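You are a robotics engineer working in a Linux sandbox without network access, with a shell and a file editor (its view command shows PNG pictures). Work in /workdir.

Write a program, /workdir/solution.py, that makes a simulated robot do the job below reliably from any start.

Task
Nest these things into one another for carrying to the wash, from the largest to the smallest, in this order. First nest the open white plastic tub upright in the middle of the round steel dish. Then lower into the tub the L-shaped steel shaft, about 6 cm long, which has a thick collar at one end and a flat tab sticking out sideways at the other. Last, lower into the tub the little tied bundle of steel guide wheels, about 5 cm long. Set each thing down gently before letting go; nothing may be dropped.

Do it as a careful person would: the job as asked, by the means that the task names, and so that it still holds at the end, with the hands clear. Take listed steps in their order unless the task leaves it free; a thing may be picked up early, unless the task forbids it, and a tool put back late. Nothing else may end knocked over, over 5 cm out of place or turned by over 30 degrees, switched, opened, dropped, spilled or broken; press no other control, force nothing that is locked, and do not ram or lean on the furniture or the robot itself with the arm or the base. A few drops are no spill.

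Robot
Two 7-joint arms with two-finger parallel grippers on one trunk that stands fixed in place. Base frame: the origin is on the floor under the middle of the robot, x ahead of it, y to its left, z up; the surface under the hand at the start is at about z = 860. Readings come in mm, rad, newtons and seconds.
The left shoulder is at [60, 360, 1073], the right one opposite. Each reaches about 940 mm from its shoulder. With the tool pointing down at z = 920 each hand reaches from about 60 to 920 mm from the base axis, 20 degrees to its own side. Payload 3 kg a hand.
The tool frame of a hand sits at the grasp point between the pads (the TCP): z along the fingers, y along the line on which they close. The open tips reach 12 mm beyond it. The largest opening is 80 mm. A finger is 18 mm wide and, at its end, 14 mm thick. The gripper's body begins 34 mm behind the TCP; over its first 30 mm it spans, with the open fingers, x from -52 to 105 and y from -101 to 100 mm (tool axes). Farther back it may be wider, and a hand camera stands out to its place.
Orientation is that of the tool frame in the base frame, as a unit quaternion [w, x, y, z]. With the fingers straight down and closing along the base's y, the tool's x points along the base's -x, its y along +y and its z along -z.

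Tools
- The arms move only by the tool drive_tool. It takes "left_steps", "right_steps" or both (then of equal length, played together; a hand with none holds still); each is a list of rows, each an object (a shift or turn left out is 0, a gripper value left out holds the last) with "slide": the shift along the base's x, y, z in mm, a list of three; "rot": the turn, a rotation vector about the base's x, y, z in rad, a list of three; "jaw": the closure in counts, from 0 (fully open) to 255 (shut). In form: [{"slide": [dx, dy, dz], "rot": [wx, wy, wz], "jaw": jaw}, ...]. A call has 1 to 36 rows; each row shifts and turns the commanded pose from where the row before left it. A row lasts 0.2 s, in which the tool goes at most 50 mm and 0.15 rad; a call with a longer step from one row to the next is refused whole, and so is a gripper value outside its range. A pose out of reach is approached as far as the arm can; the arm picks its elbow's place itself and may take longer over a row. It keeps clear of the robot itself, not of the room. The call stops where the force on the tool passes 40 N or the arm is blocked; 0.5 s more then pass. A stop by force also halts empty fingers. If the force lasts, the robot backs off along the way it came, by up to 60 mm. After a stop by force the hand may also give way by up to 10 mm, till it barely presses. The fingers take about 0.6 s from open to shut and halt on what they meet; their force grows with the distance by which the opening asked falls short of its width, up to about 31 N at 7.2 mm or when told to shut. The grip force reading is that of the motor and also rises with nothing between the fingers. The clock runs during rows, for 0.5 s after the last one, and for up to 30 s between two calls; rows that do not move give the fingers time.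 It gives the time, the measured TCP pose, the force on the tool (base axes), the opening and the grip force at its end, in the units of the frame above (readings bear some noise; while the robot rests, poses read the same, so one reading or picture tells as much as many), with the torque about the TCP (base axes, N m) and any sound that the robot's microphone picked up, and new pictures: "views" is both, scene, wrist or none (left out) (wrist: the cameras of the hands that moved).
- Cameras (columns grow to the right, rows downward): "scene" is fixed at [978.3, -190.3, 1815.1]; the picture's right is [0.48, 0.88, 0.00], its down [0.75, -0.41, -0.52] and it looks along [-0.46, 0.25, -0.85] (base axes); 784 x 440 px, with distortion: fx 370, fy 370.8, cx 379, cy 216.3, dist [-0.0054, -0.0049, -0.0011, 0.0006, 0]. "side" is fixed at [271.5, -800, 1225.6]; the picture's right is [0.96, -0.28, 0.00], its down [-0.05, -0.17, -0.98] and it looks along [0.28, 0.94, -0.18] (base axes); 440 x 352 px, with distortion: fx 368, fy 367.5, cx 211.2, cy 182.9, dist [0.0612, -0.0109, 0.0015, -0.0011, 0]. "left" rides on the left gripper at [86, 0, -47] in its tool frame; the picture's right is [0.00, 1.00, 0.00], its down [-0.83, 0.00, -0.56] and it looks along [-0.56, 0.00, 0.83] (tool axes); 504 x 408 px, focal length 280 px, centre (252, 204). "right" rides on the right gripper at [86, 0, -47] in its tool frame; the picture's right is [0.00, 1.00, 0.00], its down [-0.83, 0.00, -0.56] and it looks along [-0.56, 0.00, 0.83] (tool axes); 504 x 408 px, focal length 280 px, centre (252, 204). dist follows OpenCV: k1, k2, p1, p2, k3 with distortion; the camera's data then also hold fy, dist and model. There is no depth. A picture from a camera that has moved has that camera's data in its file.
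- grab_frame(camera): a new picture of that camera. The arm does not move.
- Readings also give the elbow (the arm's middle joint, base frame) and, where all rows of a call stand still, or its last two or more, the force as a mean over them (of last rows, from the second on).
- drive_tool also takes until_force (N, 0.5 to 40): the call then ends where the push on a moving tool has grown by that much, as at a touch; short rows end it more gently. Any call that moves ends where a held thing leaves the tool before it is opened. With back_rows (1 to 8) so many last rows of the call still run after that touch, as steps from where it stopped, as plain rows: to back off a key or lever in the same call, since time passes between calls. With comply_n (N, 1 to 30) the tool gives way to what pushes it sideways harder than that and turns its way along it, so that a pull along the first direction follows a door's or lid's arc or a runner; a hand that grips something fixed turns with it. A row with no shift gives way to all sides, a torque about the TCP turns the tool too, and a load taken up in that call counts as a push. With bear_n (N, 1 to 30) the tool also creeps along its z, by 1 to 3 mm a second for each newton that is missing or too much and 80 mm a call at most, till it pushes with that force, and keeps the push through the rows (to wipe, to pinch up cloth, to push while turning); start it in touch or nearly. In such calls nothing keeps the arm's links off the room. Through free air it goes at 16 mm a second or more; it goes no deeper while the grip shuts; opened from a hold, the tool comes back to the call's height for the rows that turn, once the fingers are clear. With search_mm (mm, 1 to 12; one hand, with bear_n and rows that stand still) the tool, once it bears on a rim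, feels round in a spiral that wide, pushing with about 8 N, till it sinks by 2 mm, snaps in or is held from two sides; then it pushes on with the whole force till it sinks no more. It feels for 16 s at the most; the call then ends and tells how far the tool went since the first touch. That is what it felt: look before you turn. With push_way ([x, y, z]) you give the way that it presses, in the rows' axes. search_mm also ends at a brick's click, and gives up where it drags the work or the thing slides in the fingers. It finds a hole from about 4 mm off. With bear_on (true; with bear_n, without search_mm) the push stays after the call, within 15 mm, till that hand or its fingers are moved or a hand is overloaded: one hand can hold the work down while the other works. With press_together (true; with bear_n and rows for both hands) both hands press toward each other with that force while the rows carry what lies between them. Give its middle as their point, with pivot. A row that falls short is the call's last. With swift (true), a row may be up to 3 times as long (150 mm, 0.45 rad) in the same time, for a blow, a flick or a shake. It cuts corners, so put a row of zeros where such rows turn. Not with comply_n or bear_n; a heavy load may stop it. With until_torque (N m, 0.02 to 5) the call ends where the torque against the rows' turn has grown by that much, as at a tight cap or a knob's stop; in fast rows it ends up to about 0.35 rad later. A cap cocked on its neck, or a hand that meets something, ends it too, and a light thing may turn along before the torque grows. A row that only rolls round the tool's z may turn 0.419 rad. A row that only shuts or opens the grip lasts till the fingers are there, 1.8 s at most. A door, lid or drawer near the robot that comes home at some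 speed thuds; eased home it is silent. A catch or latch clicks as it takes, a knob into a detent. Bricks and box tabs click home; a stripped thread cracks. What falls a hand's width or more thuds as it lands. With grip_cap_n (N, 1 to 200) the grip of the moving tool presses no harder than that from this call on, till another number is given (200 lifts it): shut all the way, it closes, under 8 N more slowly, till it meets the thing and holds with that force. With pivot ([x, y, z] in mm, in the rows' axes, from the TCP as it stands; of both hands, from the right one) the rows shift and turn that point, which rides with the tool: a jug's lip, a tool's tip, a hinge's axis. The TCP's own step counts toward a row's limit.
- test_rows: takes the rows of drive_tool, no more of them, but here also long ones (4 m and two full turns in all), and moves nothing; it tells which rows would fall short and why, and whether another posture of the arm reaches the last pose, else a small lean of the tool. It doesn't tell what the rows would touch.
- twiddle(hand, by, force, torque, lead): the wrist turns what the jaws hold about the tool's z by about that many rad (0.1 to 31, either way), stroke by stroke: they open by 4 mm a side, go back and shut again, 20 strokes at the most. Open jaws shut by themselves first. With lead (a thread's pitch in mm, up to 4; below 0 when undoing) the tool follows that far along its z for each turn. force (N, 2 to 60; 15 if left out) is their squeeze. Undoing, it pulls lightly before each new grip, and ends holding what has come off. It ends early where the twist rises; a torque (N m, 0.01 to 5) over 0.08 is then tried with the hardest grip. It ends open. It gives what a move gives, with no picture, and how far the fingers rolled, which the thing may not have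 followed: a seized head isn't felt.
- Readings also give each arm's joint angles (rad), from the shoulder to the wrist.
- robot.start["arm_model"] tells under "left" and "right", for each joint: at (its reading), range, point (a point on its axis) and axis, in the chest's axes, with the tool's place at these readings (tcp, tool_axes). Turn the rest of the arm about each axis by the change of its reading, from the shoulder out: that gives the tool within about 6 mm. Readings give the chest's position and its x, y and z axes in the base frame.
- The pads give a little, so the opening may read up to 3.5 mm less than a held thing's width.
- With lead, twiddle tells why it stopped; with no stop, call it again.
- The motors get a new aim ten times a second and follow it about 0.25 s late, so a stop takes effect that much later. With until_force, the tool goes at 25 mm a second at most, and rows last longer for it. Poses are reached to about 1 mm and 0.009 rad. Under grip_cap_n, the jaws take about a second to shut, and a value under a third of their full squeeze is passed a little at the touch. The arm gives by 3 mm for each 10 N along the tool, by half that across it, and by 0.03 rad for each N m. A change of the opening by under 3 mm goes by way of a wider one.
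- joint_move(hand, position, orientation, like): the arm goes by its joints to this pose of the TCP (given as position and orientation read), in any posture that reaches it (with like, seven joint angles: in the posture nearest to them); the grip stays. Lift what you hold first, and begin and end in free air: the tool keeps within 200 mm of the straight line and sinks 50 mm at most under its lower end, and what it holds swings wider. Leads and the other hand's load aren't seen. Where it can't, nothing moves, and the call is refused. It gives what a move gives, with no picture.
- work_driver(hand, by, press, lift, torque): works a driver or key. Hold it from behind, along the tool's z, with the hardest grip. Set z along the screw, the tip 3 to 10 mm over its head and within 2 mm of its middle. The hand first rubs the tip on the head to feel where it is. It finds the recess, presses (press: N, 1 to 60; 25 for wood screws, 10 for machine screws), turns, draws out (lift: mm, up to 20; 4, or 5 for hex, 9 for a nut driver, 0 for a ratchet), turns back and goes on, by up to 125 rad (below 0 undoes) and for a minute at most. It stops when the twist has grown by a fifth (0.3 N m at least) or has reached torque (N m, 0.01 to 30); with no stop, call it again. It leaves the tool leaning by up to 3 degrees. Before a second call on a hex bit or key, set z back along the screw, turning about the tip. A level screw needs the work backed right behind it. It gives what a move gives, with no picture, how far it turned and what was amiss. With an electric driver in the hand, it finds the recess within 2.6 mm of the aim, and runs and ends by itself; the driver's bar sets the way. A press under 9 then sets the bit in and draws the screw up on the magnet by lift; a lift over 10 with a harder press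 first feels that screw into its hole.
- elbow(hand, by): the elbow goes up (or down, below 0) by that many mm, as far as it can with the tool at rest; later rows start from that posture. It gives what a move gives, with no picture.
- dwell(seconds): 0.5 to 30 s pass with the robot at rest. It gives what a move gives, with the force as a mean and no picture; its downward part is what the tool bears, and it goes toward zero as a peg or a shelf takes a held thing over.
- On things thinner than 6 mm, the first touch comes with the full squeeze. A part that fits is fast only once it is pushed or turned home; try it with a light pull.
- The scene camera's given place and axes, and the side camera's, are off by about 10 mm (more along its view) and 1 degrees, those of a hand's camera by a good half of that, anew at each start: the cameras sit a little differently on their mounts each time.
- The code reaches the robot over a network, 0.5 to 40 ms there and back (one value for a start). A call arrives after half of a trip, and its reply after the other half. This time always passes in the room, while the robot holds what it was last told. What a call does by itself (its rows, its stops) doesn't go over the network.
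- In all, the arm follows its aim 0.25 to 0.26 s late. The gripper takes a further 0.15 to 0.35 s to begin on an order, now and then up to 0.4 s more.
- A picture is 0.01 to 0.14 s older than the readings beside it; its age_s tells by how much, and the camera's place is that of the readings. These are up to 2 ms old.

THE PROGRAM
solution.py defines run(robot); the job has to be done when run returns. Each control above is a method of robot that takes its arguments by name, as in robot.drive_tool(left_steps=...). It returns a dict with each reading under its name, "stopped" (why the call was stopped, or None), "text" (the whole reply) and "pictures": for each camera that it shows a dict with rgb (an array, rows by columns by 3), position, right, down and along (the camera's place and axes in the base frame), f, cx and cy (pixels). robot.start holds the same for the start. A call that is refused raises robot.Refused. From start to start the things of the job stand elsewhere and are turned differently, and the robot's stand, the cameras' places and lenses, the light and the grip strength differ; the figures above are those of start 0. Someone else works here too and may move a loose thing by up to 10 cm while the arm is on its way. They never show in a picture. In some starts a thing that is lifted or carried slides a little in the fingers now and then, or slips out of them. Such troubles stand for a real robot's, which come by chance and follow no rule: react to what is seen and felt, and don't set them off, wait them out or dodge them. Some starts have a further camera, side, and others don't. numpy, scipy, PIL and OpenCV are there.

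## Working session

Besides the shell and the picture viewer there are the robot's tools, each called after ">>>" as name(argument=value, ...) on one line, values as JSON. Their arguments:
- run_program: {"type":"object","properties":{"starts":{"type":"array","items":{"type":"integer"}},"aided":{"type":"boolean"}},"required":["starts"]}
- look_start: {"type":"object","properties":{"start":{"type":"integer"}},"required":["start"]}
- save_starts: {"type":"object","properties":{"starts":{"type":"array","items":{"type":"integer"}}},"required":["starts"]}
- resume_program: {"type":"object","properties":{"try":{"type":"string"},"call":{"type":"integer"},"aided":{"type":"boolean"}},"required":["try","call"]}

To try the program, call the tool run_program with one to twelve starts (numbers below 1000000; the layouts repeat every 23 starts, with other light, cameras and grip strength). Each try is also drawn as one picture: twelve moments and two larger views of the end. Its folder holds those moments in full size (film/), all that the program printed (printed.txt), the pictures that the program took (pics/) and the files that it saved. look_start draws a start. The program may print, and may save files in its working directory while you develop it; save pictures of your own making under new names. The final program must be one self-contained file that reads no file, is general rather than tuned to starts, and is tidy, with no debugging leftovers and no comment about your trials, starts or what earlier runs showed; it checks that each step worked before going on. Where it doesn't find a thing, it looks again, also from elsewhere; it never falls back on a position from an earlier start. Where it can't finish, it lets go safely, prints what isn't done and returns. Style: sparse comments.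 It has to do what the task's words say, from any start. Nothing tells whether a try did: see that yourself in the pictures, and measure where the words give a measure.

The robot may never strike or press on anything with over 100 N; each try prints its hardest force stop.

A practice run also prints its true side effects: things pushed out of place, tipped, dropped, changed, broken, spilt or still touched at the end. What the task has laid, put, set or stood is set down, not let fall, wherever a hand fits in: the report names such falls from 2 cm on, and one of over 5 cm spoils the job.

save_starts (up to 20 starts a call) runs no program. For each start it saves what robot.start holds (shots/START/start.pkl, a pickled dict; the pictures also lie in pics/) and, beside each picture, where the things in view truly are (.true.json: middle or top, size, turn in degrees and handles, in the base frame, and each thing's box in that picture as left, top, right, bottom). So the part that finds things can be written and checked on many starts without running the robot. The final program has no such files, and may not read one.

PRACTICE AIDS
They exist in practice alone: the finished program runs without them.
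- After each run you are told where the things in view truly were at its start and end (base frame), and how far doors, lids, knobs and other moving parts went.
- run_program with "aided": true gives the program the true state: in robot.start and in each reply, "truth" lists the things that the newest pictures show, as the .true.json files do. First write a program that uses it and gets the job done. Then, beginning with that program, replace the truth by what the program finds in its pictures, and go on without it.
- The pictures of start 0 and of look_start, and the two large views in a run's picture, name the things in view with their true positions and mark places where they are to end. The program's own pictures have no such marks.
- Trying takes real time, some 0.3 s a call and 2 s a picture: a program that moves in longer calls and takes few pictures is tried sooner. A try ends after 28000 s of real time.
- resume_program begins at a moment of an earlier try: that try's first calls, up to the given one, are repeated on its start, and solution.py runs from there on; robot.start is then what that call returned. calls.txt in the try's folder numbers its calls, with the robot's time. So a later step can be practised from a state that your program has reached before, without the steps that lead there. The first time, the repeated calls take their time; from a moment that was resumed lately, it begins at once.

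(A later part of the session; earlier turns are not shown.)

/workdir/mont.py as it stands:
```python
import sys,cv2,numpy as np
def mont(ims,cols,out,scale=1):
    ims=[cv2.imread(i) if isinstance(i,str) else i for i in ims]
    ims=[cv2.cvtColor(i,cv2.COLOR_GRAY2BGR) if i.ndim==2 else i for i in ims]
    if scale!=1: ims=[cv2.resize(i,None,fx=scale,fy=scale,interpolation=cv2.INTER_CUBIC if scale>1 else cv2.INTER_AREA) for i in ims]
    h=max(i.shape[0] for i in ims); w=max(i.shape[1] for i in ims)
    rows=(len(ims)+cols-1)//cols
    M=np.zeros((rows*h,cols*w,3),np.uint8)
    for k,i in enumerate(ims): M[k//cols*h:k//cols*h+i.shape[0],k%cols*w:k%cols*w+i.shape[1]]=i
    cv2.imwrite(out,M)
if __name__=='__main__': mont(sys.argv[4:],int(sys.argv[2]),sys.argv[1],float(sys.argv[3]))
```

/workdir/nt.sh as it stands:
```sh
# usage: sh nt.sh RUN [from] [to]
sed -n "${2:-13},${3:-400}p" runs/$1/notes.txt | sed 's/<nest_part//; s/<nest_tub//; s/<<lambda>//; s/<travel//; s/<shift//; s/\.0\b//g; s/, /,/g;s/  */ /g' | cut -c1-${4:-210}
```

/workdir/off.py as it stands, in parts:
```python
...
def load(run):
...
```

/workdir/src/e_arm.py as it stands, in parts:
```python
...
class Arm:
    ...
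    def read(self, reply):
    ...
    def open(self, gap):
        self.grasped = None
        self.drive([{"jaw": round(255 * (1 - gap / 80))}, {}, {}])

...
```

>>> run_program(starts=[10,19,13,17,18,6,7,8], aided=true)

```text
start 10: the program ran to its end; ended at 120 s after 88 calls; force stops 0; side effects: none; picture: runs/009_start10/film.png
truly, at the start (base frame, mm): screw tub middle [511.0, -64.0, 894.0], turned -68.0 degrees; steel parts dish middle [428.0, 220.0, 881.0], turned -71.0 degrees; flag shaft middle [954.0, -174.0, 869.0], turned -9.0 degrees; tied guide wheels middle [885.0, -170.0, 875.0], turned 97.0 degrees; lifting lever middle [679.0, 421.0, 1044.0], turned to 0.0 degrees (shut 0.0, open 30.0); bagged guide strips middle [806.0, 69.0, 864.0], turned 14.0 degrees; bagged adjusting bolt middle [773.0, 12.0, 865.0], turned -7.0 degrees; bagged guide strips top middle [845.0, 81.0, 862.0], turned to 0.0 degrees (shut 0.0, open 70.0); socket screw middle [820.0, 32.0, 862.0], turned 157.0 degrees; bagged pink foam middle [878.0, 153.0, 871.0], turned -92.0 degrees; bagged adjusting bolt top middle [811.0, 9.0, 863.0], turned to 0.3 degrees (shut 0.0, open 70.0); bagged pink foam top middle [877.0, 109.0, 864.0], turned to 0.0 degrees (shut 0.0, open 70.0); socket screw middle [839.0, 20.0, 862.0], turned -95.0 degrees; round spring post middle [792.0, -21.0, 862.0], turned 171.0 degrees; socket screw middle [834.0, 9.0, 864.0], turned -16.0 degrees; round spring post middle [778.0, -34.0, 862.0], turned -174.0 degrees
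truly, at the end (base frame, mm): screw tub middle [427.0, 219.0, 908.0], turned -44.0 degrees; steel parts dish middle [428.0, 220.0, 881.0], turned -71.0 degrees; flag shaft middle [436.0, 232.0, 885.0], turned 34.0 degrees; tied guide wheels middle [420.0, 246.0, 893.0], turned 13.0 degrees; lifting lever middle [679.0, 421.0, 1044.0], turned to 0.0 degrees (shut 0.0, open 30.0); gauge spindle middle [689.0, 485.0, 998.0], slid to -0.0 (shut 0.0, open 30.0)
truly, parts that move: lifting lever turns from 0 (shut) to 30 (open) degrees: 0 at the start, 0 to 0 on the way, 0 at the end; bagged guide strips top turns from 0 (shut) to 70 (open) degrees: 0 at the start, 0 to 0 on the way, 0 at the end; bagged adjusting bolt top turns from 0 (shut) to 70 (open) degrees: 0.3 at the start, 0.3 to 0.3 on the way, 0.3 at the end; bagged pink foam top turns from 0 (shut) to 70 (open) degrees: 0 at the start, 0 to 0 on the way, 0 at the end; bagged timing belt top turns from 0 (shut) to 70 (open) degrees: 0 at the start, 0 to 0 on the way, 0 at the end; gauge spindle slides from 0 (shut) to 30 (open) mm: -0 at the start, -0 to -0 on the way, -0 at the end; bagged timing belt top turns from 0 (shut) to 70 (open) degrees: 0 at the start, 0 to 0 on the way, 0 at the end; bagged timing belt top turns from 0 (shut) to 70 (open) degrees: 0 at the start, 0 to 0 on the way, 0 at the end

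start 19: the program ran to its end; ended at 119 s after 89 calls; force stops 0; side effects: none; picture: runs/009_start19/film.png
truly, at the start (base frame, mm): screw tub middle [553.0, -76.0, 894.0], turned -93.0 degrees; steel parts dish middle [466.0, 191.0, 881.0], turned 85.0 degrees; flag shaft middle [954.0, -124.0, 869.0], turned -9.0 degrees; tied guide wheels middle [885.0, -120.0, 875.0], turned 97.0 degrees; lifting lever middle [679.0, 471.0, 1044.0], turned to 0.0 degrees (shut 0.0, open 30.0); bagged timing belt middle [727.0, -308.0, 865.0], turned 6.0 degrees; gauge spindle middle [689.0, 535.0, 998.0], slid to -0.0 (shut 0.0, open 30.0); bagged adjusting bolt middle [773.0, 62.0, 865.0], turned -7.0 degrees; bagged guide strips middle [806.0, 119.0, 864.0], turned 14.0 degrees; bagged timing belt top middle [781.0, -310.0, 863.0], turned to 0.0 degrees (shut 0.0, open 70.0); socket screw middle [820.0, 82.0, 862.0], turned 157.0 degrees; bagged timing belt middle [759.0, -227.0, 863.0], turned -22.0 degrees; long adjusting screw middle [758.0, -6.0, 866.0], turned -33.0 degrees; round spring post middle [792.0, 29.0, 862.0], turned 171.0 degrees; round spring post middle [778.0, 16.0, 862.0], turned -174.0 degrees; bagged timing belt middle [720.0, -180.0, 865.0], turned 16.0 degrees
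truly, at the end (base frame, mm): screw tub middle [465.0, 189.0, 908.0], turned -70.0 degrees; steel parts dish middle [466.0, 191.0, 881.0], turned 85.0 degrees; flag shaft middle [475.0, 202.0, 885.0], turned 32.0 degrees; tied guide wheels middle [464.0, 218.0, 895.0], turned 0.0 degrees; lifting lever middle [679.0, 471.0, 1044.0], turned to 0.0 degrees (shut 0.0, open 30.0); bagged adjusting bolt middle [773.0, 62.0, 865.0], turned -7.0 degrees; gauge spindle middle [689.0, 535.0, 998.0], slid to -0.0 (shut 0.0, open 30.0); long adjusting screw middle [758.0, -6.0, 866.0], turned -33.0 degrees; short adjusting bolt middle [758.0, -14.0, 864.0], turned -25.0 degrees; short adjusting bolt middle [740.0, -40.0, 863.0], turned -112.0 degrees
truly, parts that move: lifting lever turns from 0 (shut) to 30 (open) degrees: 0 at the start, 0 to 0 on the way, 0 at the end; gauge spindle slides from 0 (shut) to 30 (open) mm: -0 at the start, -0 to -0 on the way, -0 at the end; bagged timing belt top turns from 0 (shut) to 70 (open) degrees: 0 at the start, 0 to 0 on the way, 0 at the end; bagged timing belt top turns from 0 (shut) to 70 (open) degrees: 0 at the start, 0 to 0 on the way, 0 at the end; bagged timing belt top turns from 0 (shut) to 70 (open) degrees: 0 at the start, 0 to 0 on the way, 0 at the end; bagged timing belt top turns from 0 (shut) to 70 (open) degrees: -0 at the start, -0 to -0 on the way, -0 at the end; bagged timing belt top turns from 0 (shut) to 70 (open) degrees: 0 at the start, 0 to 0 on the way, 0 at the end; gauge zero key slides from 0 (shut) to 2 (open) mm: -0 at the start, -0 to -0 on the way, -0 at the end

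start 13: the program ran to its end; ended at 121 s after 87 calls; force stops 0; side effects: none; picture: runs/009_start13/film.png
truly, at the start (base frame, mm): screw tub middle [436.0, 114.0, 894.0], turned 149.0 degrees; steel parts dish middle [299.0, 301.0, 881.0], turned -53.0 degrees; flag shaft middle [854.0, -124.0, 869.0], turned -9.0 degrees; tied guide wheels middle [785.0, -120.0, 875.0], turned 97.0 degrees; lifting lever middle [579.0, 471.0, 1044.0], turned to 0.0 degrees (shut 0.0, open 30.0); bagged timing belt middle [620.0, -180.0, 865.0], turned 16.0 degrees; bagged timing belt middle [616.0, -108.0, 867.0], turned -11.0 degrees; gauge spindle middle [589.0, 535.0, 998.0], slid to -0.0 (shut 0.0, open 30.0); bagged timing belt top middle [667.0, -166.0, 863.0], turned to 0.0 degrees (shut 0.0, open 70.0); bagged timing belt top middle [668.0, -115.0, 866.0], turned to 0.0 degrees (shut 0.0, open 70.0); bagged timing belt middle [659.0, -227.0, 863.0], turned -22.0 degrees; hex spring post middle [646.0, -47.0, 863.0], turned -109.0 degrees; socket screw middle [652.0, -41.0, 865.0], turned 71.0 degrees; socket screw middle [657.0, -53.0, 862.0], turned 83.0 degrees; short adjusting bolt middle [640.0, -40.0, 863.0], turned -112.0 degrees; long adjusting screw middle [685.0, -71.0, 863.0], turned -20.0 degrees
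truly, at the end (base frame, mm): screw tub middle [300.0, 297.0, 908.0], turned 168.0 degrees; steel parts dish middle [299.0, 301.0, 881.0], turned -53.0 degrees; flag shaft middle [302.0, 310.0, 885.0], turned 42.0 degrees; tied guide wheels middle [292.0, 322.0, 895.0], turned 25.0 degrees; lifting lever middle [579.0, 471.0, 1044.0], turned to 0.0 degrees (shut 0.0, open 30.0); gauge spindle middle [589.0, 535.0, 998.0], slid to -0.0 (shut 0.0, open 30.0)
truly, parts that move: lifting lever turns from 0 (shut) to 30 (open) degrees: 0 at the start, 0 to 0 on the way, 0 at the end; gauge spindle slides from 0 (shut) to 30 (open) mm: -0 at the start, -0 to -0 on the way, -0 at the end; bagged timing belt top turns from 0 (shut) to 70 (open) degrees: 0 at the start, 0 to 0 on the way, 0 at the end; bagged timing belt top turns from 0 (shut) to 70 (open) degrees: 0 at the start, 0 to 0 on the way, 0 at the end; gauge zero key slides from 0 (shut) to 2 (open) mm: -0 at the start, -0 to -0 on the way, -0 at the end; bagged timing belt top turns from 0 (shut) to 70 (open) degrees: 0 at the start, 0 to 0 on the way, 0 at the end; stop unit plunger slides from 0 (shut) to 5 (open) mm: -0 at the start, -0 to -0 on the way, -0 at the end; bagged adjusting bolt top turns from 0 (shut) to 70 (open) degrees: 0.3 at the start, 0.3 to 0.3 on the way, 0.3 at the end

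start 17: the program ran to its end; ended at 123 s after 87 calls; force stops 0; side effects: none; picture: runs/009_start17/film.png
truly, at the start (base frame, mm): screw tub middle [325.0, -115.0, 894.0], turned -113.0 degrees; steel parts dish middle [322.0, 244.0, 881.0], turned -59.0 degrees; flag shaft middle [854.0, -174.0, 869.0], turned -9.0 degrees; tied guide wheels middle [785.0, -170.0, 875.0], turned 97.0 degrees; lifting lever middle [579.0, 421.0, 1044.0], turned to 0.0 degrees (shut 0.0, open 30.0); gauge spindle middle [589.0, 485.0, 998.0], slid to -0.0 (shut 0.0, open 30.0); bagged timing belt middle [620.0, -230.0, 865.0], turned 16.0 degrees; bagged timing belt middle [616.0, -158.0, 867.0], turned -11.0 degrees; bagged timing belt middle [627.0, -358.0, 865.0], turned 6.0 degrees; bagged timing belt middle [659.0, -277.0, 863.0], turned -22.0 degrees; bagged timing belt top middle [667.0, -216.0, 863.0], turned to 0.0 degrees (shut 0.0, open 70.0); bagged guide strips middle [706.0, 69.0, 864.0], turned 14.0 degrees; bagged adjusting bolt middle [673.0, 12.0, 865.0], turned -7.0 degrees; bagged timing belt top middle [668.0, -164.0, 866.0], turned to 0.0 degrees (shut 0.0, open 70.0); hex spring post middle [646.0, -96.0, 863.0], turned -109.0 degrees; short adjusting bolt middle [640.0, -90.0, 863.0], turned -112.0 degrees
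truly, at the end (base frame, mm): screw tub middle [319.0, 247.0, 908.0], turned 4.0 degrees; steel parts dish middle [322.0, 244.0, 881.0], turned -59.0 degrees; flag shaft middle [323.0, 261.0, 885.0], turned 39.0 degrees; tied guide wheels middle [309.0, 271.0, 895.0], turned 24.0 degrees; lifting lever middle [579.0, 421.0, 1044.0], turned to 0.0 degrees (shut 0.0, open 30.0); gauge spindle middle [589.0, 485.0, 998.0], slid to -0.0 (shut 0.0, open 30.0)
truly, parts that move: lifting lever turns from 0 (shut) to 30 (open) degrees: 0 at the start, 0 to 0 on the way, 0 at the end; gauge spindle slides from 0 (shut) to 30 (open) mm: -0 at the start, -0 to -0 on the way, -0 at the end; bagged timing belt top turns from 0 (shut) to 70 (open) degrees: 0 at the start, 0 to 0 on the way, 0 at the end; bagged timing belt top turns from 0 (shut) to 70 (open) degrees: 0 at the start, 0 to 0 on the way, 0 at the end; gauge zero key slides from 0 (shut) to 2 (open) mm: -0 at the start, -0 to -0 on the way, -0 at the end; bagged adjusting bolt top turns from 0 (shut) to 70 (open) degrees: 0.3 at the start, 0.3 to 0.3 on the way, 0.3 at the end; bagged timing belt top turns from 0 (shut) to 70 (open) degrees: 0 at the start, 0 to 0 on the way, 0 at the end; stop unit plunger slides from 0 (shut) to 5 (open) mm: -0 at the start, -0 to -0 on the way, -0 at the end

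start 18: the program ran to its end; ended at 124 s after 89 calls; force stops 0; side effects: none; picture: runs/009_start18/film.png
truly, at the start (base frame, mm): screw tub middle [456.0, 20.0, 894.0], turned -157.0 degrees; steel parts dish middle [387.0, 389.0, 881.0], turned 140.0 degrees; flag shaft middle [854.0, -74.0, 869.0], turned -9.0 degrees; tied guide wheels middle [758.0, -89.0, 875.0], turned 96.0 degrees; lifting lever middle [579.0, 521.0, 1044.0], turned to 0.0 degrees (shut 0.0, open 30.0); bagged adjusting bolt middle [673.0, 112.0, 865.0], turned -7.0 degrees; bagged guide strips middle [706.0, 169.0, 864.0], turned 14.0 degrees; socket screw middle [720.0, 131.0, 862.0], turned 157.0 degrees; bagged adjusting bolt top middle [711.0, 109.0, 863.0], turned to 0.3 degrees (shut 0.0, open 70.0); bagged guide strips top middle [745.0, 181.0, 862.0], turned to 0.0 degrees (shut 0.0, open 70.0); long adjusting screw middle [658.0, 44.0, 866.0], turned -33.0 degrees; round spring post middle [692.0, 79.0, 862.0], turned 171.0 degrees; round spring post middle [678.0, 66.0, 862.0], turned -174.0 degrees; long adjusting screw middle [678.0, 60.0, 863.0], turned -173.0 degrees; hex spring post middle [700.0, 72.0, 863.0], turned -9.0 degrees; socket screw middle [739.0, 120.0, 862.0], turned -95.0 degrees
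truly, at the end (base frame, mm): screw tub middle [388.0, 389.0, 908.0], turned -138.0 degrees; steel parts dish middle [387.0, 389.0, 881.0], turned 140.0 degrees; flag shaft middle [386.0, 401.0, 887.0], turned 43.0 degrees; tied guide wheels middle [402.0, 375.0, 893.0], turned 37.0 degrees; lifting lever middle [579.0, 521.0, 1044.0], turned to 0.0 degrees (shut 0.0, open 30.0); gauge spindle middle [589.0, 585.0, 998.0], slid to -0.0 (shut 0.0, open 30.0); height gauge middle [615.0, 585.0, 967.0], turned -90.0 degrees; bagged adjusting bolt middle [673.0, 112.0, 865.0], turned -7.0 degrees; bagged guide strips middle [706.0, 169.0, 864.0], turned 14.0 degrees; bagged guide strips top middle [745.0, 181.0, 862.0], turned to 0.0 degrees (shut 0.0, open 70.0)
truly, parts that move: lifting lever turns from 0 (shut) to 30 (open) degrees: 0 at the start, 0 to 0 on the way, 0 at the end; bagged adjusting bolt top turns from 0 (shut) to 70 (open) degrees: 0.3 at the start, 0.3 to 0.3 on the way, 0.3 at the end; bagged guide strips top turns from 0 (shut) to 70 (open) degrees: 0 at the start, 0 to 0 on the way, 0 at the end; bagged timing belt top turns from 0 (shut) to 70 (open) degrees: 0 at the start, 0 to 0 on the way, 0 at the end; bagged timing belt top turns from 0 (shut) to 70 (open) degrees: 0.5 at the start, 0.5 to 0.5 on the way, 0.5 at the end; bagged timing belt top turns from 0 (shut) to 70 (open) degrees: 0 at the start, 0 to 0 on the way, 0 at the end; bagged timing belt top turns from 0 (shut) to 70 (open) degrees: 0 at the start, 0 to 0 on the way, 0 at the end; bagged timing belt top turns from 0 (shut) to 70 (open) degrees: -0 at the start, -0 to -0 on the way, -0 at the end

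start 6: the program ran to its end; ended at 121 s after 94 calls; force stops 0; side effects: none; picture: runs/009_start6/film.png
truly, at the start (base frame, mm): screw tub middle [352.0, -1.0, 894.0], turned 149.0 degrees; steel parts dish middle [296.0, 203.0, 881.0], turned 93.0 degrees; flag shaft middle [854.0, -74.0, 869.0], turned -9.0 degrees; tied guide wheels middle [785.0, -70.0, 875.0], turned 97.0 degrees; bagged timing belt middle [627.0, -259.0, 865.0], turned 6.0 degrees; bagged timing belt middle [659.0, -177.0, 863.0], turned -22.0 degrees; bagged timing belt top middle [681.0, -260.0, 863.0], turned to 0.0 degrees (shut 0.0, open 70.0); bagged timing belt middle [620.0, -130.0, 865.0], turned 16.0 degrees; bagged timing belt top middle [703.0, -199.0, 862.0], turned to 0.0 degrees (shut 0.0, open 70.0); bagged timing belt top middle [667.0, -116.0, 863.0], turned to 0.0 degrees (shut 0.0, open 70.0); bagged timing belt top middle [736.0, -249.0, 862.0], turned to -0.0 degrees (shut 0.0, open 70.0); bagged timing belt top middle [751.0, -211.0, 861.0], turned to -0.0 degrees (shut 0.0, open 70.0); bagged timing belt top middle [714.0, -104.0, 861.0], turned to -0.0 degrees (shut 0.0, open 70.0); bagged timing belt top middle [668.0, -65.0, 866.0], turned to 0.0 degrees (shut 0.0, open 70.0); bagged timing belt middle [616.0, -58.0, 867.0], turned -11.0 degrees; red harness wire middle [790.0, -194.0, 866.0]
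truly, at the end (base frame, mm): screw tub middle [299.0, 201.0, 908.0], turned 163.0 degrees; steel parts dish middle [296.0, 203.0, 881.0], turned 93.0 degrees; flag shaft middle [297.0, 212.0, 887.0], turned 38.0 degrees; tied guide wheels middle [312.0, 176.0, 892.0], turned 36.0 degrees
truly, parts that move: bagged timing belt top turns from 0 (shut) to 70 (open) degrees: 0 at the start, 0 to 0 on the way, 0 at the end; bagged timing belt top turns from 0 (shut) to 70 (open) degrees: 0 at the start, 0 to 0 on the way, 0 at the end; bagged timing belt top turns from 0 (shut) to 70 (open) degrees: 0 at the start, 0 to 0 on the way, 0 at the end; bagged timing belt top turns from 0 (shut) to 70 (open) degrees: -0 at the start, -0 to -0 on the way, -0 at the end; bagged timing belt top turns from 0 (shut) to 70 (open) degrees: -0 at the start, -0 to -0 on the way, -0 at the end; bagged timing belt top turns from 0 (shut) to 70 (open) degrees: -0 at the start, -0 to -0 on the way, -0 at the end; bagged timing belt top turns from 0 (shut) to 70 (open) degrees: 0 at the start, 0 to 0 on the way, 0 at the end; lifting lever turns from 0 (shut) to 30 (open) degrees: 0 at the start, 0 to 0 on the way, 0 at the end

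start 7: the program ran to its end; ended at 118 s after 87 calls; force stops 0; side effects: none; picture: runs/009_start7/film.png
truly, at the start (base frame, mm): screw tub middle [401.0, -64.0, 894.0], turned 18.0 degrees; steel parts dish middle [442.0, 221.0, 881.0], turned -15.0 degrees; flag shaft middle [904.0, -124.0, 869.0], turned -9.0 degrees; tied guide wheels middle [835.0, -120.0, 875.0], turned 97.0 degrees; lifting lever middle [629.0, 471.0, 1044.0], turned to 0.0 degrees (shut 0.0, open 30.0); bagged guide strips middle [756.0, 119.0, 864.0], turned 14.0 degrees; bagged adjusting bolt middle [723.0, 62.0, 865.0], turned -7.0 degrees; socket screw middle [770.0, 81.0, 862.0], turned 157.0 degrees; bagged adjusting bolt top middle [761.0, 59.0, 863.0], turned to 0.3 degrees (shut 0.0, open 70.0); bagged pink foam middle [828.0, 203.0, 871.0], turned -92.0 degrees; round spring post middle [742.0, 29.0, 862.0], turned 171.0 degrees; socket screw middle [784.0, 59.0, 864.0], turned -16.0 degrees; socket screw middle [789.0, 70.0, 862.0], turned -95.0 degrees; round spring post middle [728.0, 16.0, 862.0], turned -174.0 degrees; long adjusting screw middle [708.0, -6.0, 866.0], turned -33.0 degrees; bagged pink foam top middle [827.0, 159.0, 864.0], turned to 0.0 degrees (shut 0.0, open 70.0)
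truly, at the end (base frame, mm): screw tub middle [442.0, 221.0, 908.0], turned 31.0 degrees; steel parts dish middle [442.0, 221.0, 881.0], turned -15.0 degrees; flag shaft middle [443.0, 234.0, 885.0], turned 27.0 degrees; tied guide wheels middle [438.0, 250.0, 895.0], turned 12.0 degrees; lifting lever middle [629.0, 471.0, 1044.0], turned to 0.0 degrees (shut 0.0, open 30.0); gauge spindle middle [639.0, 535.0, 998.0], slid to -0.0 (shut 0.0, open 30.0); bagged adjusting bolt middle [723.0, 62.0, 865.0], turned -7.0 degrees; long adjusting screw middle [708.0, -6.0, 866.0], turned -33.0 degrees; bagged guide strips middle [756.0, 119.0, 864.0], turned 14.0 degrees; short adjusting bolt middle [708.0, -14.0, 864.0], turned -25.0 degrees; short adjusting bolt middle [690.0, -40.0, 863.0], turned -112.0 degrees; round spring post middle [728.0, 16.0, 862.0], turned -174.0 degrees; socket screw middle [705.0, -28.0, 862.0], turned 113.0 degrees; long adjusting screw middle [728.0, 10.0, 863.0], turned -173.0 degrees; round spring post middle [742.0, 29.0, 862.0], turned 171.0 degrees; hex spring post middle [696.0, -47.0, 863.0], turned -109.0 degrees
truly, parts that move: lifting lever turns from 0 (shut) to 30 (open) degrees: 0 at the start, 0 to 0 on the way, 0 at the end; bagged adjusting bolt top turns from 0 (shut) to 70 (open) degrees: 0.3 at the start, 0.3 to 0.3 on the way, 0.3 at the end; bagged pink foam top turns from 0 (shut) to 70 (open) degrees: 0 at the start, 0 to 0 on the way, 0 at the end; gauge spindle slides from 0 (shut) to 30 (open) mm: -0 at the start, -0 to -0 on the way, -0 at the end; bagged timing belt top turns from 0 (shut) to 70 (open) degrees: 0 at the start, 0 to 0 on the way, 0 at the end; bagged timing belt top turns from 0 (shut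) to 70 (open) degrees: 0 at the start, 0 to 0 on the way, 0 at the end; gauge zero key slides from 0 (shut) to 2 (open) mm: -0 at the start, -0 to -0 on the way, -0 at the end; bagged timing belt top turns from 0 (shut) to 70 (open) degrees: 0 at the start, 0 to 0 on the way, 0 at the end

start 8: the program ran to its end; ended at 126 s after 89 calls; force stops 0; side effects: none; picture: runs/009_start8/film.png
truly, at the start (base frame, mm): screw tub middle [359.0, -156.0, 894.0], turned 89.0 degrees; steel parts dish middle [527.0, 252.0, 881.0], turned 110.0 degrees; flag shaft middle [904.0, -174.0, 869.0], turned -9.0 degrees; tied guide wheels middle [835.0, -170.0, 875.0], turned 97.0 degrees; lifting lever middle [629.0, 421.0, 1044.0], turned to 0.0 degrees (shut 0.0, open 30.0); bagged adjusting bolt middle [723.0, 12.0, 865.0], turned -7.0 degrees; bagged guide strips middle [756.0, 69.0, 864.0], turned 14.0 degrees; bagged timing belt middle [677.0, -358.0, 865.0], turned 6.0 degrees; long adjusting screw middle [708.0, -56.0, 866.0], turned -33.0 degrees; short adjusting bolt middle [708.0, -64.0, 864.0], turned -25.0 degrees; round spring post middle [728.0, -34.0, 862.0], turned -174.0 degrees; round spring post middle [742.0, -21.0, 862.0], turned 171.0 degrees; socket screw middle [770.0, 32.0, 862.0], turned 157.0 degrees; long adjusting screw middle [728.0, -40.0, 863.0], turned -173.0 degrees; gauge spindle middle [639.0, 485.0, 998.0], slid to -0.0 (shut 0.0, open 30.0); short adjusting bolt middle [690.0, -90.0, 863.0], turned -112.0 degrees
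truly, at the end (base frame, mm): screw tub middle [523.0, 252.0, 908.0], turned -158.0 degrees; steel parts dish middle [527.0, 252.0, 881.0], turned 111.0 degrees; flag shaft middle [526.0, 263.0, 885.0], turned 26.0 degrees; tied guide wheels middle [521.0, 279.0, 895.0], turned 13.0 degrees; lifting lever middle [629.0, 421.0, 1044.0], turned to 0.0 degrees (shut 0.0, open 30.0); gauge spindle middle [639.0, 485.0, 998.0], slid to -0.0 (shut 0.0, open 30.0); height gauge middle [665.0, 485.0, 967.0], turned -90.0 degrees; bagged guide strips middle [756.0, 69.0, 864.0], turned 14.0 degrees; bagged adjusting bolt middle [723.0, 12.0, 865.0], turned -7.0 degrees; bagged guide strips top middle [795.0, 81.0, 862.0], turned to 0.0 degrees (shut 0.0, open 70.0); long adjusting screw middle [708.0, -56.0, 866.0], turned -33.0 degrees; bagged pink foam middle [828.0, 153.0, 871.0], turned -92.0 degrees; round spring post middle [728.0, -34.0, 862.0], turned -174.0 degrees; round spring post middle [742.0, -21.0, 862.0], turned 171.0 degrees; short adjusting bolt middle [708.0, -64.0, 864.0], turned -25.0 degrees; bagged pink foam top middle [827.0, 109.0, 864.0], turned to 0.0 degrees (shut 0.0, open 70.0)
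truly, parts that move: lifting lever turns from 0 (shut) to 30 (open) degrees: 0 at the start, 0 to 0 on the way, 0 at the end; gauge spindle slides from 0 (shut) to 30 (open) mm: -0 at the start, -0 to -0 on the way, -0 at the end; bagged timing belt top turns from 0 (shut) to 70 (open) degrees: 0 at the start, 0 to 0 on the way, 0 at the end; bagged timing belt top turns from 0 (shut) to 70 (open) degrees: 0 at the start, 0 to 0 on the way, 0 at the end; bagged timing belt top turns from 0 (shut) to 70 (open) degrees: 0 at the start, 0 to 0 on the way, 0 at the end; bagged timing belt top turns from 0 (shut) to 70 (open) degrees: -0 at the start, -0 to -0 on the way, -0 at the end; bagged timing belt top turns from 0 (shut) to 70 (open) degrees: -0 at the start, -0 to -0 on the way, -0 at the end; bagged timing belt top turns from 0 (shut) to 70 (open) degrees: 0 at the start, 0 to 0 on the way, 0 at the end
```

```bash
cd /workdir; cat > sm.py <<'E'
import sys,re,glob,ast,numpy as np
for d in sorted(sum([glob.glob(f'runs/{a}*') for a in sys.argv[1:]],[])):
    L=open(d+'/notes.txt').read().split('\n'); out=[]; st={}; j=[];t=0;hand=None
    for l in L:
        m=re.match(r'\d+ PIC (\d+) (\S+) (\[.*\])',l)
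        if m:
            for n,c,yaw,tilt in ast.literal_eval(m[3]):
                c=np.array(c)
                if n in st and c[2]<912 and st[n][2]<912 and np.hypot(*(c-st[n])[:2])>9: out.append(f'MOVED:{n}{(c-st[n]).astype(int).tolist()}@{m[1]}')
                elif n in st and n!='tub' and 'lower' in m[2] and st[n][2]<935 and st[n][2]-c[2]>3: out.append(f'fall{n[0]}{int(st[n][2]-c[2])}')
                st[n]=c
        elif re.match(r'\d+ r ',l):
            t=l.split()[3]; q=re.findall(r'\[([-\d. ]+)\]',l)
            if q: j.append([float(x) for x in q[0].split()])
            if 'unwind' in l: out.append('unw')
            s=re.search(r'STOP \d+ (?!touch)(.*)',l)
            if s: out.append('STOP:'+s[1][:60])
            if 'out of reach' in l: out.append('REACH@'+l.split()[0])
            if 'heard' in l or 'sound' in l: out.append('SOUND@'+l.split()[0])
        elif l.startswith('# choice'):
            s=re.search(r'style=\((.*?)\)',l); out.append(l.split()[2][0]+':'+(s[1].replace(' ','') if s else 'None'))
        elif l.startswith('# pick') or l.startswith('# tub down'):
            out.append(('z' if 'True' in l else 'NOTOUCH')+'%+.0f'%float(re.findall(r'\[(.*?)\]',l)[-1].split()[-1]))
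        elif l.startswith('# closed'): out.append('g'+l.split()[2])
        elif l.startswith('# lower'):
            a=re.findall(r'\[(.*?)\]',l); out.append(('L' if 'True' in l else 'LNOTOUCH')+'%+.0f/%+.0f'%(float(a[-2].split()[-1]),float(a[-1].split()[-1])))
        elif l.startswith('# TROUBLE') and (not out or l[10:].strip() not in out[-1]): out.append('!!'+l[10:].strip())
    j=np.array(j); e=lambda n:(st[n]-st['tub'])[:2].astype(int).tolist()+[int(st[n][2])] if n in st else None
    print(d[5:].replace('_start','/'),t,' '.join(out),'| off',round(np.hypot(*(st['tub']-st['dish'])[:2])) if 'tub' in st else '',str([e('shaft'),e('wheels')]).replace(' ','') if 'tub' in st else '','j1',j[:,0].min(),'j3',j[:,2].max(),'j7',j[:,6].min())
E
python3 sm.py 009
```

```text
009/10 120.0 g3.1 z-0 s:0,0,32,4 z-2 g20.4 L-1/+11 falls11 w:1,0,14,0 z-3 g7.5 L+1/+4 | off 1 [[9,13,885],[-7,27,893]] j1 -0.2 j3 0.9 j7 -3.0
009/13 120.8 g3.4 z-1 s:0,0,18,0 z-2 g20.1 L-1/-0 falls7 w:1,0,0,0 z-3 g7.4 L+5/+5 | off 4 [[2,13,885],[-8,25,895]] j1 -0.1 j3 0.9 j7 -3.1
009/17 122.7 g3.7 z-0 s:0,0,18,0 z-3 g20.2 L+0/+0 falls7 w:1,0,0,0 z-4 g7.5 L+5/+5 | off 4 [[4,14,885],[-10,24,895]] j1 -0.5 j3 1.2 j7 -3.0
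009/18 124.2 g4.4 z-1 s:0,0,18,0 z-2 g20.3 L+4/+2 falls10 w:1,0,0,0 z-1 g7.1 L+2/+2 | off 1 [[-2,12,887],[14,-14,893]] j1 -0.2 j3 0.8 j7 -3.1
009/19 118.6 g3.6 z-2 s:0,12,34,4 z-1 g22.0 L+2/+15 falls14 w:1,0,20,0 z-2 g7.4 L+3/+8 | off 2 [[10,13,885],[-1,29,895]] j1 -0.2 j3 0.9 j7 -3.1
009/6 120.9 g3.9 z-1 s:0,0,18,0 z-1 g20.2 L+0/-0 falls7 w:1,0,0,0 z-3 g7.4 L+13/+13 fallw20 | off 4 [[-2,11,887],[13,-25,892]] j1 -0.1 j3 1.1 j7 -3.0
009/7 118.4 g4.5 z-1 s:0,0,20,0 z-3 g20.2 L-1/+0 falls8 w:1,0,4,0 z-3 g7.5 L+4/+5 | off 0 [[1,13,885],[-4,29,895]] j1 -0.2 j3 0.9 j7 -3.1
009/8 126.0 g3.3 z-0 s:0,0,18,0 z-2 g20.1 L-0/-1 falls7 w:1,0,0,0 z-3 g7.1 L+5/+5 | off 4 [[3,11,885],[-2,27,895]] j1 -0.6 j3 1.1 j7 -3.0
```

```bash
cd /workdir; sh nt.sh 009_start6 20 400 200 | grep -vE "^# (lifted|opened|after)" | sed -n '1,200p' | awk 'NR<28 || NR>88'; grep -h "^# lower" runs/009*/notes.txt | cut -c1-60
```

```text
18 PIC 7 look<pick_tub []
# rim tub [(array([352.8, -0.7,927.7]),0.78)]
19 r move<settle<pick_tub 30.9 [321.3,-37.7,947.3] 28.4 [-1.3,-0.7,0.2] [ 0.3 -0.3 0.7 2.7 0.3 0.6 -1.8] 
20 r feel_down<pick_tub 32.8 [322.5,-39.3,914.6] 28.4 [0.1,-0.3,0.3] [ 0.2 -0.2 0.7 2.7 0.2 0.5 -1.7] 
21 r close<pick_tub 34 [322.6,-39.3,914.6] 3.9 [-0.8,-0.3,2.4] [ 0.2 -0.2 0.7 2.7 0.2 0.5 -1.7] 
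22 r close<pick_tub 34.7 [322.6,-39.3,914.6] 3.9 [0.1,-0.5,3.3] [ 0.2 -0.2 0.7 2.7 0.2 0.5 -1.7] 
# closed 3.9 [ 0.53 -3.03 1.93]
23 r move<rise<set_tub 36 [321.3,-38.6,978.8] 3.8 [0.4,1.2,-1.9] [ 0.2 -0.4 0.7 2.7 0.4 0.7 -1.8] 
24 r move<set_tub 38.1 [277.6,157.3,979.2] 3.9 [-1,-0.4,-1.8] [ 0.3 0.2 0.9 2.2 -0.2 0.8 -1.4] 
25 PIC 8 look<look_past_held<set_tub [('tub',[297,201,958],163,0)]
# rim dish [(array([297.3,202.5,904.2]),0.63)]
26 r move<set_tub 39.9 [279.4,156.9,960.7] 3.9 [0.6,0.1,-1.6] [ 0.3 0.2 0.9 2.2 -0.3 0.7 -1.4] 
27 r feel_down<set_tub 41.2 [279.4,157,941.3] 3.9 [-0.3,0.3,-1.1] [ 0.4 0.3 0.8 2.2 -0.3 0.7 -1.3] 
28 r feel_down<set_tub 43.4 [279.8,157.7,929.2] 3.9 [0.5,0.6,-2.9] [ 0.4 0.3 0.8 2.2 -0.3 0.7 -1.3] STOP 8 touch 
29 PIC 9 look<set_tub [('tub',[299,201,908],163,0)]
# tub down True [ 0.7 0.7 -0.92] 
30 r open<set_tub 45 [279.9,157.7,929.3] 23.8 [0.2,-0.6,0.1] [ 0.4 0.3 0.8 2.2 -0.3 0.7 -1.3] 
31 r move<set_tub 46.5 [277.9,153.3,979.2] 23.8 [-0.3,-0.6,0.6] [ 0.3 0.2 0.9 2.2 -0.2 0.7 -1.4] 
32 r move<overlook<off_centre 48 [230.5,211.1,1048.4] 79.7 [0.7,-0.2,-0.8] [ 0.5 0.2 0.9 1.9 -0.6 1.1 -1.3] 
33 PIC 10 look<overlook<off_centre []
# rim dish [(array([296.7,203.3,905.5]),0.65)]
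# rim tub [(array([299.7,201.2,942.2]),0.82)]
34 r move<overlook<locate_part 52.8 [785.7,-121.2,1032.4] 79.7 [0.1,-0.7,0.4] [-0.1 0.5 0.5 1.7 -0.6 0.4 -2.6] 
35 PIC 11 look<overlook<locate_part []
# see shaft [(array([835.31,-79.58, 6.04]),0.64)] [0.34]
# see wheels [(array([786.86,-69.86, 1.63]),0.67)] [0.42]
# choice shaft namespace(cost=2.6290700480658913,style=(0,0,18,0),direct=True)
83 r move<lower_part 109.8 [298.9,196.1,997] 7.4 [0.5,0.2,-0.6] [ 0.6 0.3 0.6 1.9 -0.2 1. -0.6] 
84 PIC 29 look<look_past_held<lower_part [('wheels',[299,198,982],21,2)]
# rim tub [(array([308.4,173.7,950.2]),0.56)]
85 r move<settle<lower_part 111.3 [301.1,195.7,984.5] 7.4 [-0.3,-0.2,-0.3] [ 0.6 0.3 0.6 2. -0.2 0.9 -0.6] 
86 r move<settle<lower_part 112.1 [301.1,193.9,984] 7.4 [0.7,-0.6,-1] [ 0.6 0.3 0.6 2. -0.2 0.9 -0.6] 
87 r feel_down<lower_part 115.4 [302.1,194,929] 7.4 [-0.2,-0.3,-0.1] [ 0.6 0.4 0.5 2. -0.3 0.8 -0.6] STOP 12 touch 
88 PIC 30 look<lower_part [('shaft',[297,211,888],40,0),('wheels',[302,196,914],21,2)]
# lower wheels [-22. -0. 0.] -1.2321990349766065 [0. 0. 0.] 29.248964130113105 True [ 1. -0.43 12.55] [ 1. -0.43 12.8 ] 
89 r open<lower_part 116.8 [302.2,194,929] 13.2 [0.2,0.5,0.3] [ 0.6 0.4 0.5 2. -0.3 0.8 -0.6] 
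90 PIC 31 look<lower_part [('shaft',[297,211,888],40,3),('wheels',[303,195,912],22,11)]
91 r move<lower_part 118.5 [302.2,193.8,993.1] 13.2 [-0.2,-0.4,0.3] [ 0.6 0.3 0.6 2. -0.2 1. -0.6] 
92 PIC 32 look<lower_part [('shaft',[297,212,887],38,7),('wheels',[312,176,892],36,71)]
93 r move<overlook<off_centre 120.9 [243.2,195,1048.5] 80.1 [-0.1,-0.7,0] [ 0.7 0.2 0.7 1.9 -0.5 1.1 -1.2] 
94 PIC 33 look<overlook<off_centre []
# rim dish [(array([296.6,203. ,905.4]),0.62)]
# rim tub [(array([299.4,201.1,942.1]),0.82)]
# end 3.394273447337658
# lower shaft [-6. -0.  0.] 0.4032782577002164 [0. 0. 0.] 40
# lower wheels [-20.   -1.5   0. ] -1.3964858846510102 [0. 0
# lower shaft [-12.  -0.   0.] 0.6194231559145768 [0. 0. 0.]
# lower wheels [-22.   0.   0.] -1.1817392304592034 [0. 0. 0
# lower shaft [-10.   0.   0.] 0.5611233389594069 [0. 0. 0.]
# lower wheels [-22.   0.   0.] -1.2388135175671895 [0. 0. 0
# lower shaft [-12.  -0.   0.] 0.5571985696610194 [0.03 0.06
# lower wheels [22.   1.5  0. ] -0.9428164246218107 [0.03 0.
# lower shaft [-6.  0.  0.] 0.33491415542413505 [0. 0. 0.] 4
# lower wheels [-18.  -3.   0.] -1.6140003855541472 [0. 0. 0
# lower shaft [-12.  -0.   0.] 0.5673026968978675 [0. 0. 0.]
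# lower wheels [-22.  -0.   0.] -1.2321990349766065 [0. 0. 0
# lower shaft [-12.  -0.   0.] 0.38647802917642693 [0. 0. 0.
# lower wheels [-22.  -0.   0.] -1.414062430435496 [0. 0. 0.
# lower shaft [-12.  -0.   0.] 0.3171969910230884 [0. 0. 0.]
# lower wheels [-22.   0.   0.] -1.4830378797754582 [0. 0. 0
```

```bash
cd /workdir; cat > t10.py <<'E'
import pickle,glob
from mont import mont
ims=[]
for d in sorted(glob.glob('runs/009*')):
    L=pickle.load(open(d+'/log.pkl','rb'))
    l=[l for l in L if 'look_past_held<lower' in l['tag']][-1]
    ims.append(l['pic']['rgb'][:340,60:444,::-1]); print(d)
mont(ims,4,'v/a.png',1.1)
E
python3 t10.py; grep -h -A1 "look_past_held<lower" runs/009*/notes.txt | grep "^# rim" | sed 's/.*\]), //' | tr '\n' ' '
```

```text
runs/009_start10
runs/009_start13
runs/009_start17
runs/009_start18
runs/009_start19
runs/009_start6
runs/009_start7
runs/009_start8
0.72)] 0.7)] 0.72)] 0.71)] 0.78)] 0.73)] 0.77)] 0.83)] 0.72)] 0.64)] 0.68)] 0.53)] 0.58)] 0.54)] 0.54)] 0.56)] 0.68)] 0.69)] 0.73)] 0.75)] 
```

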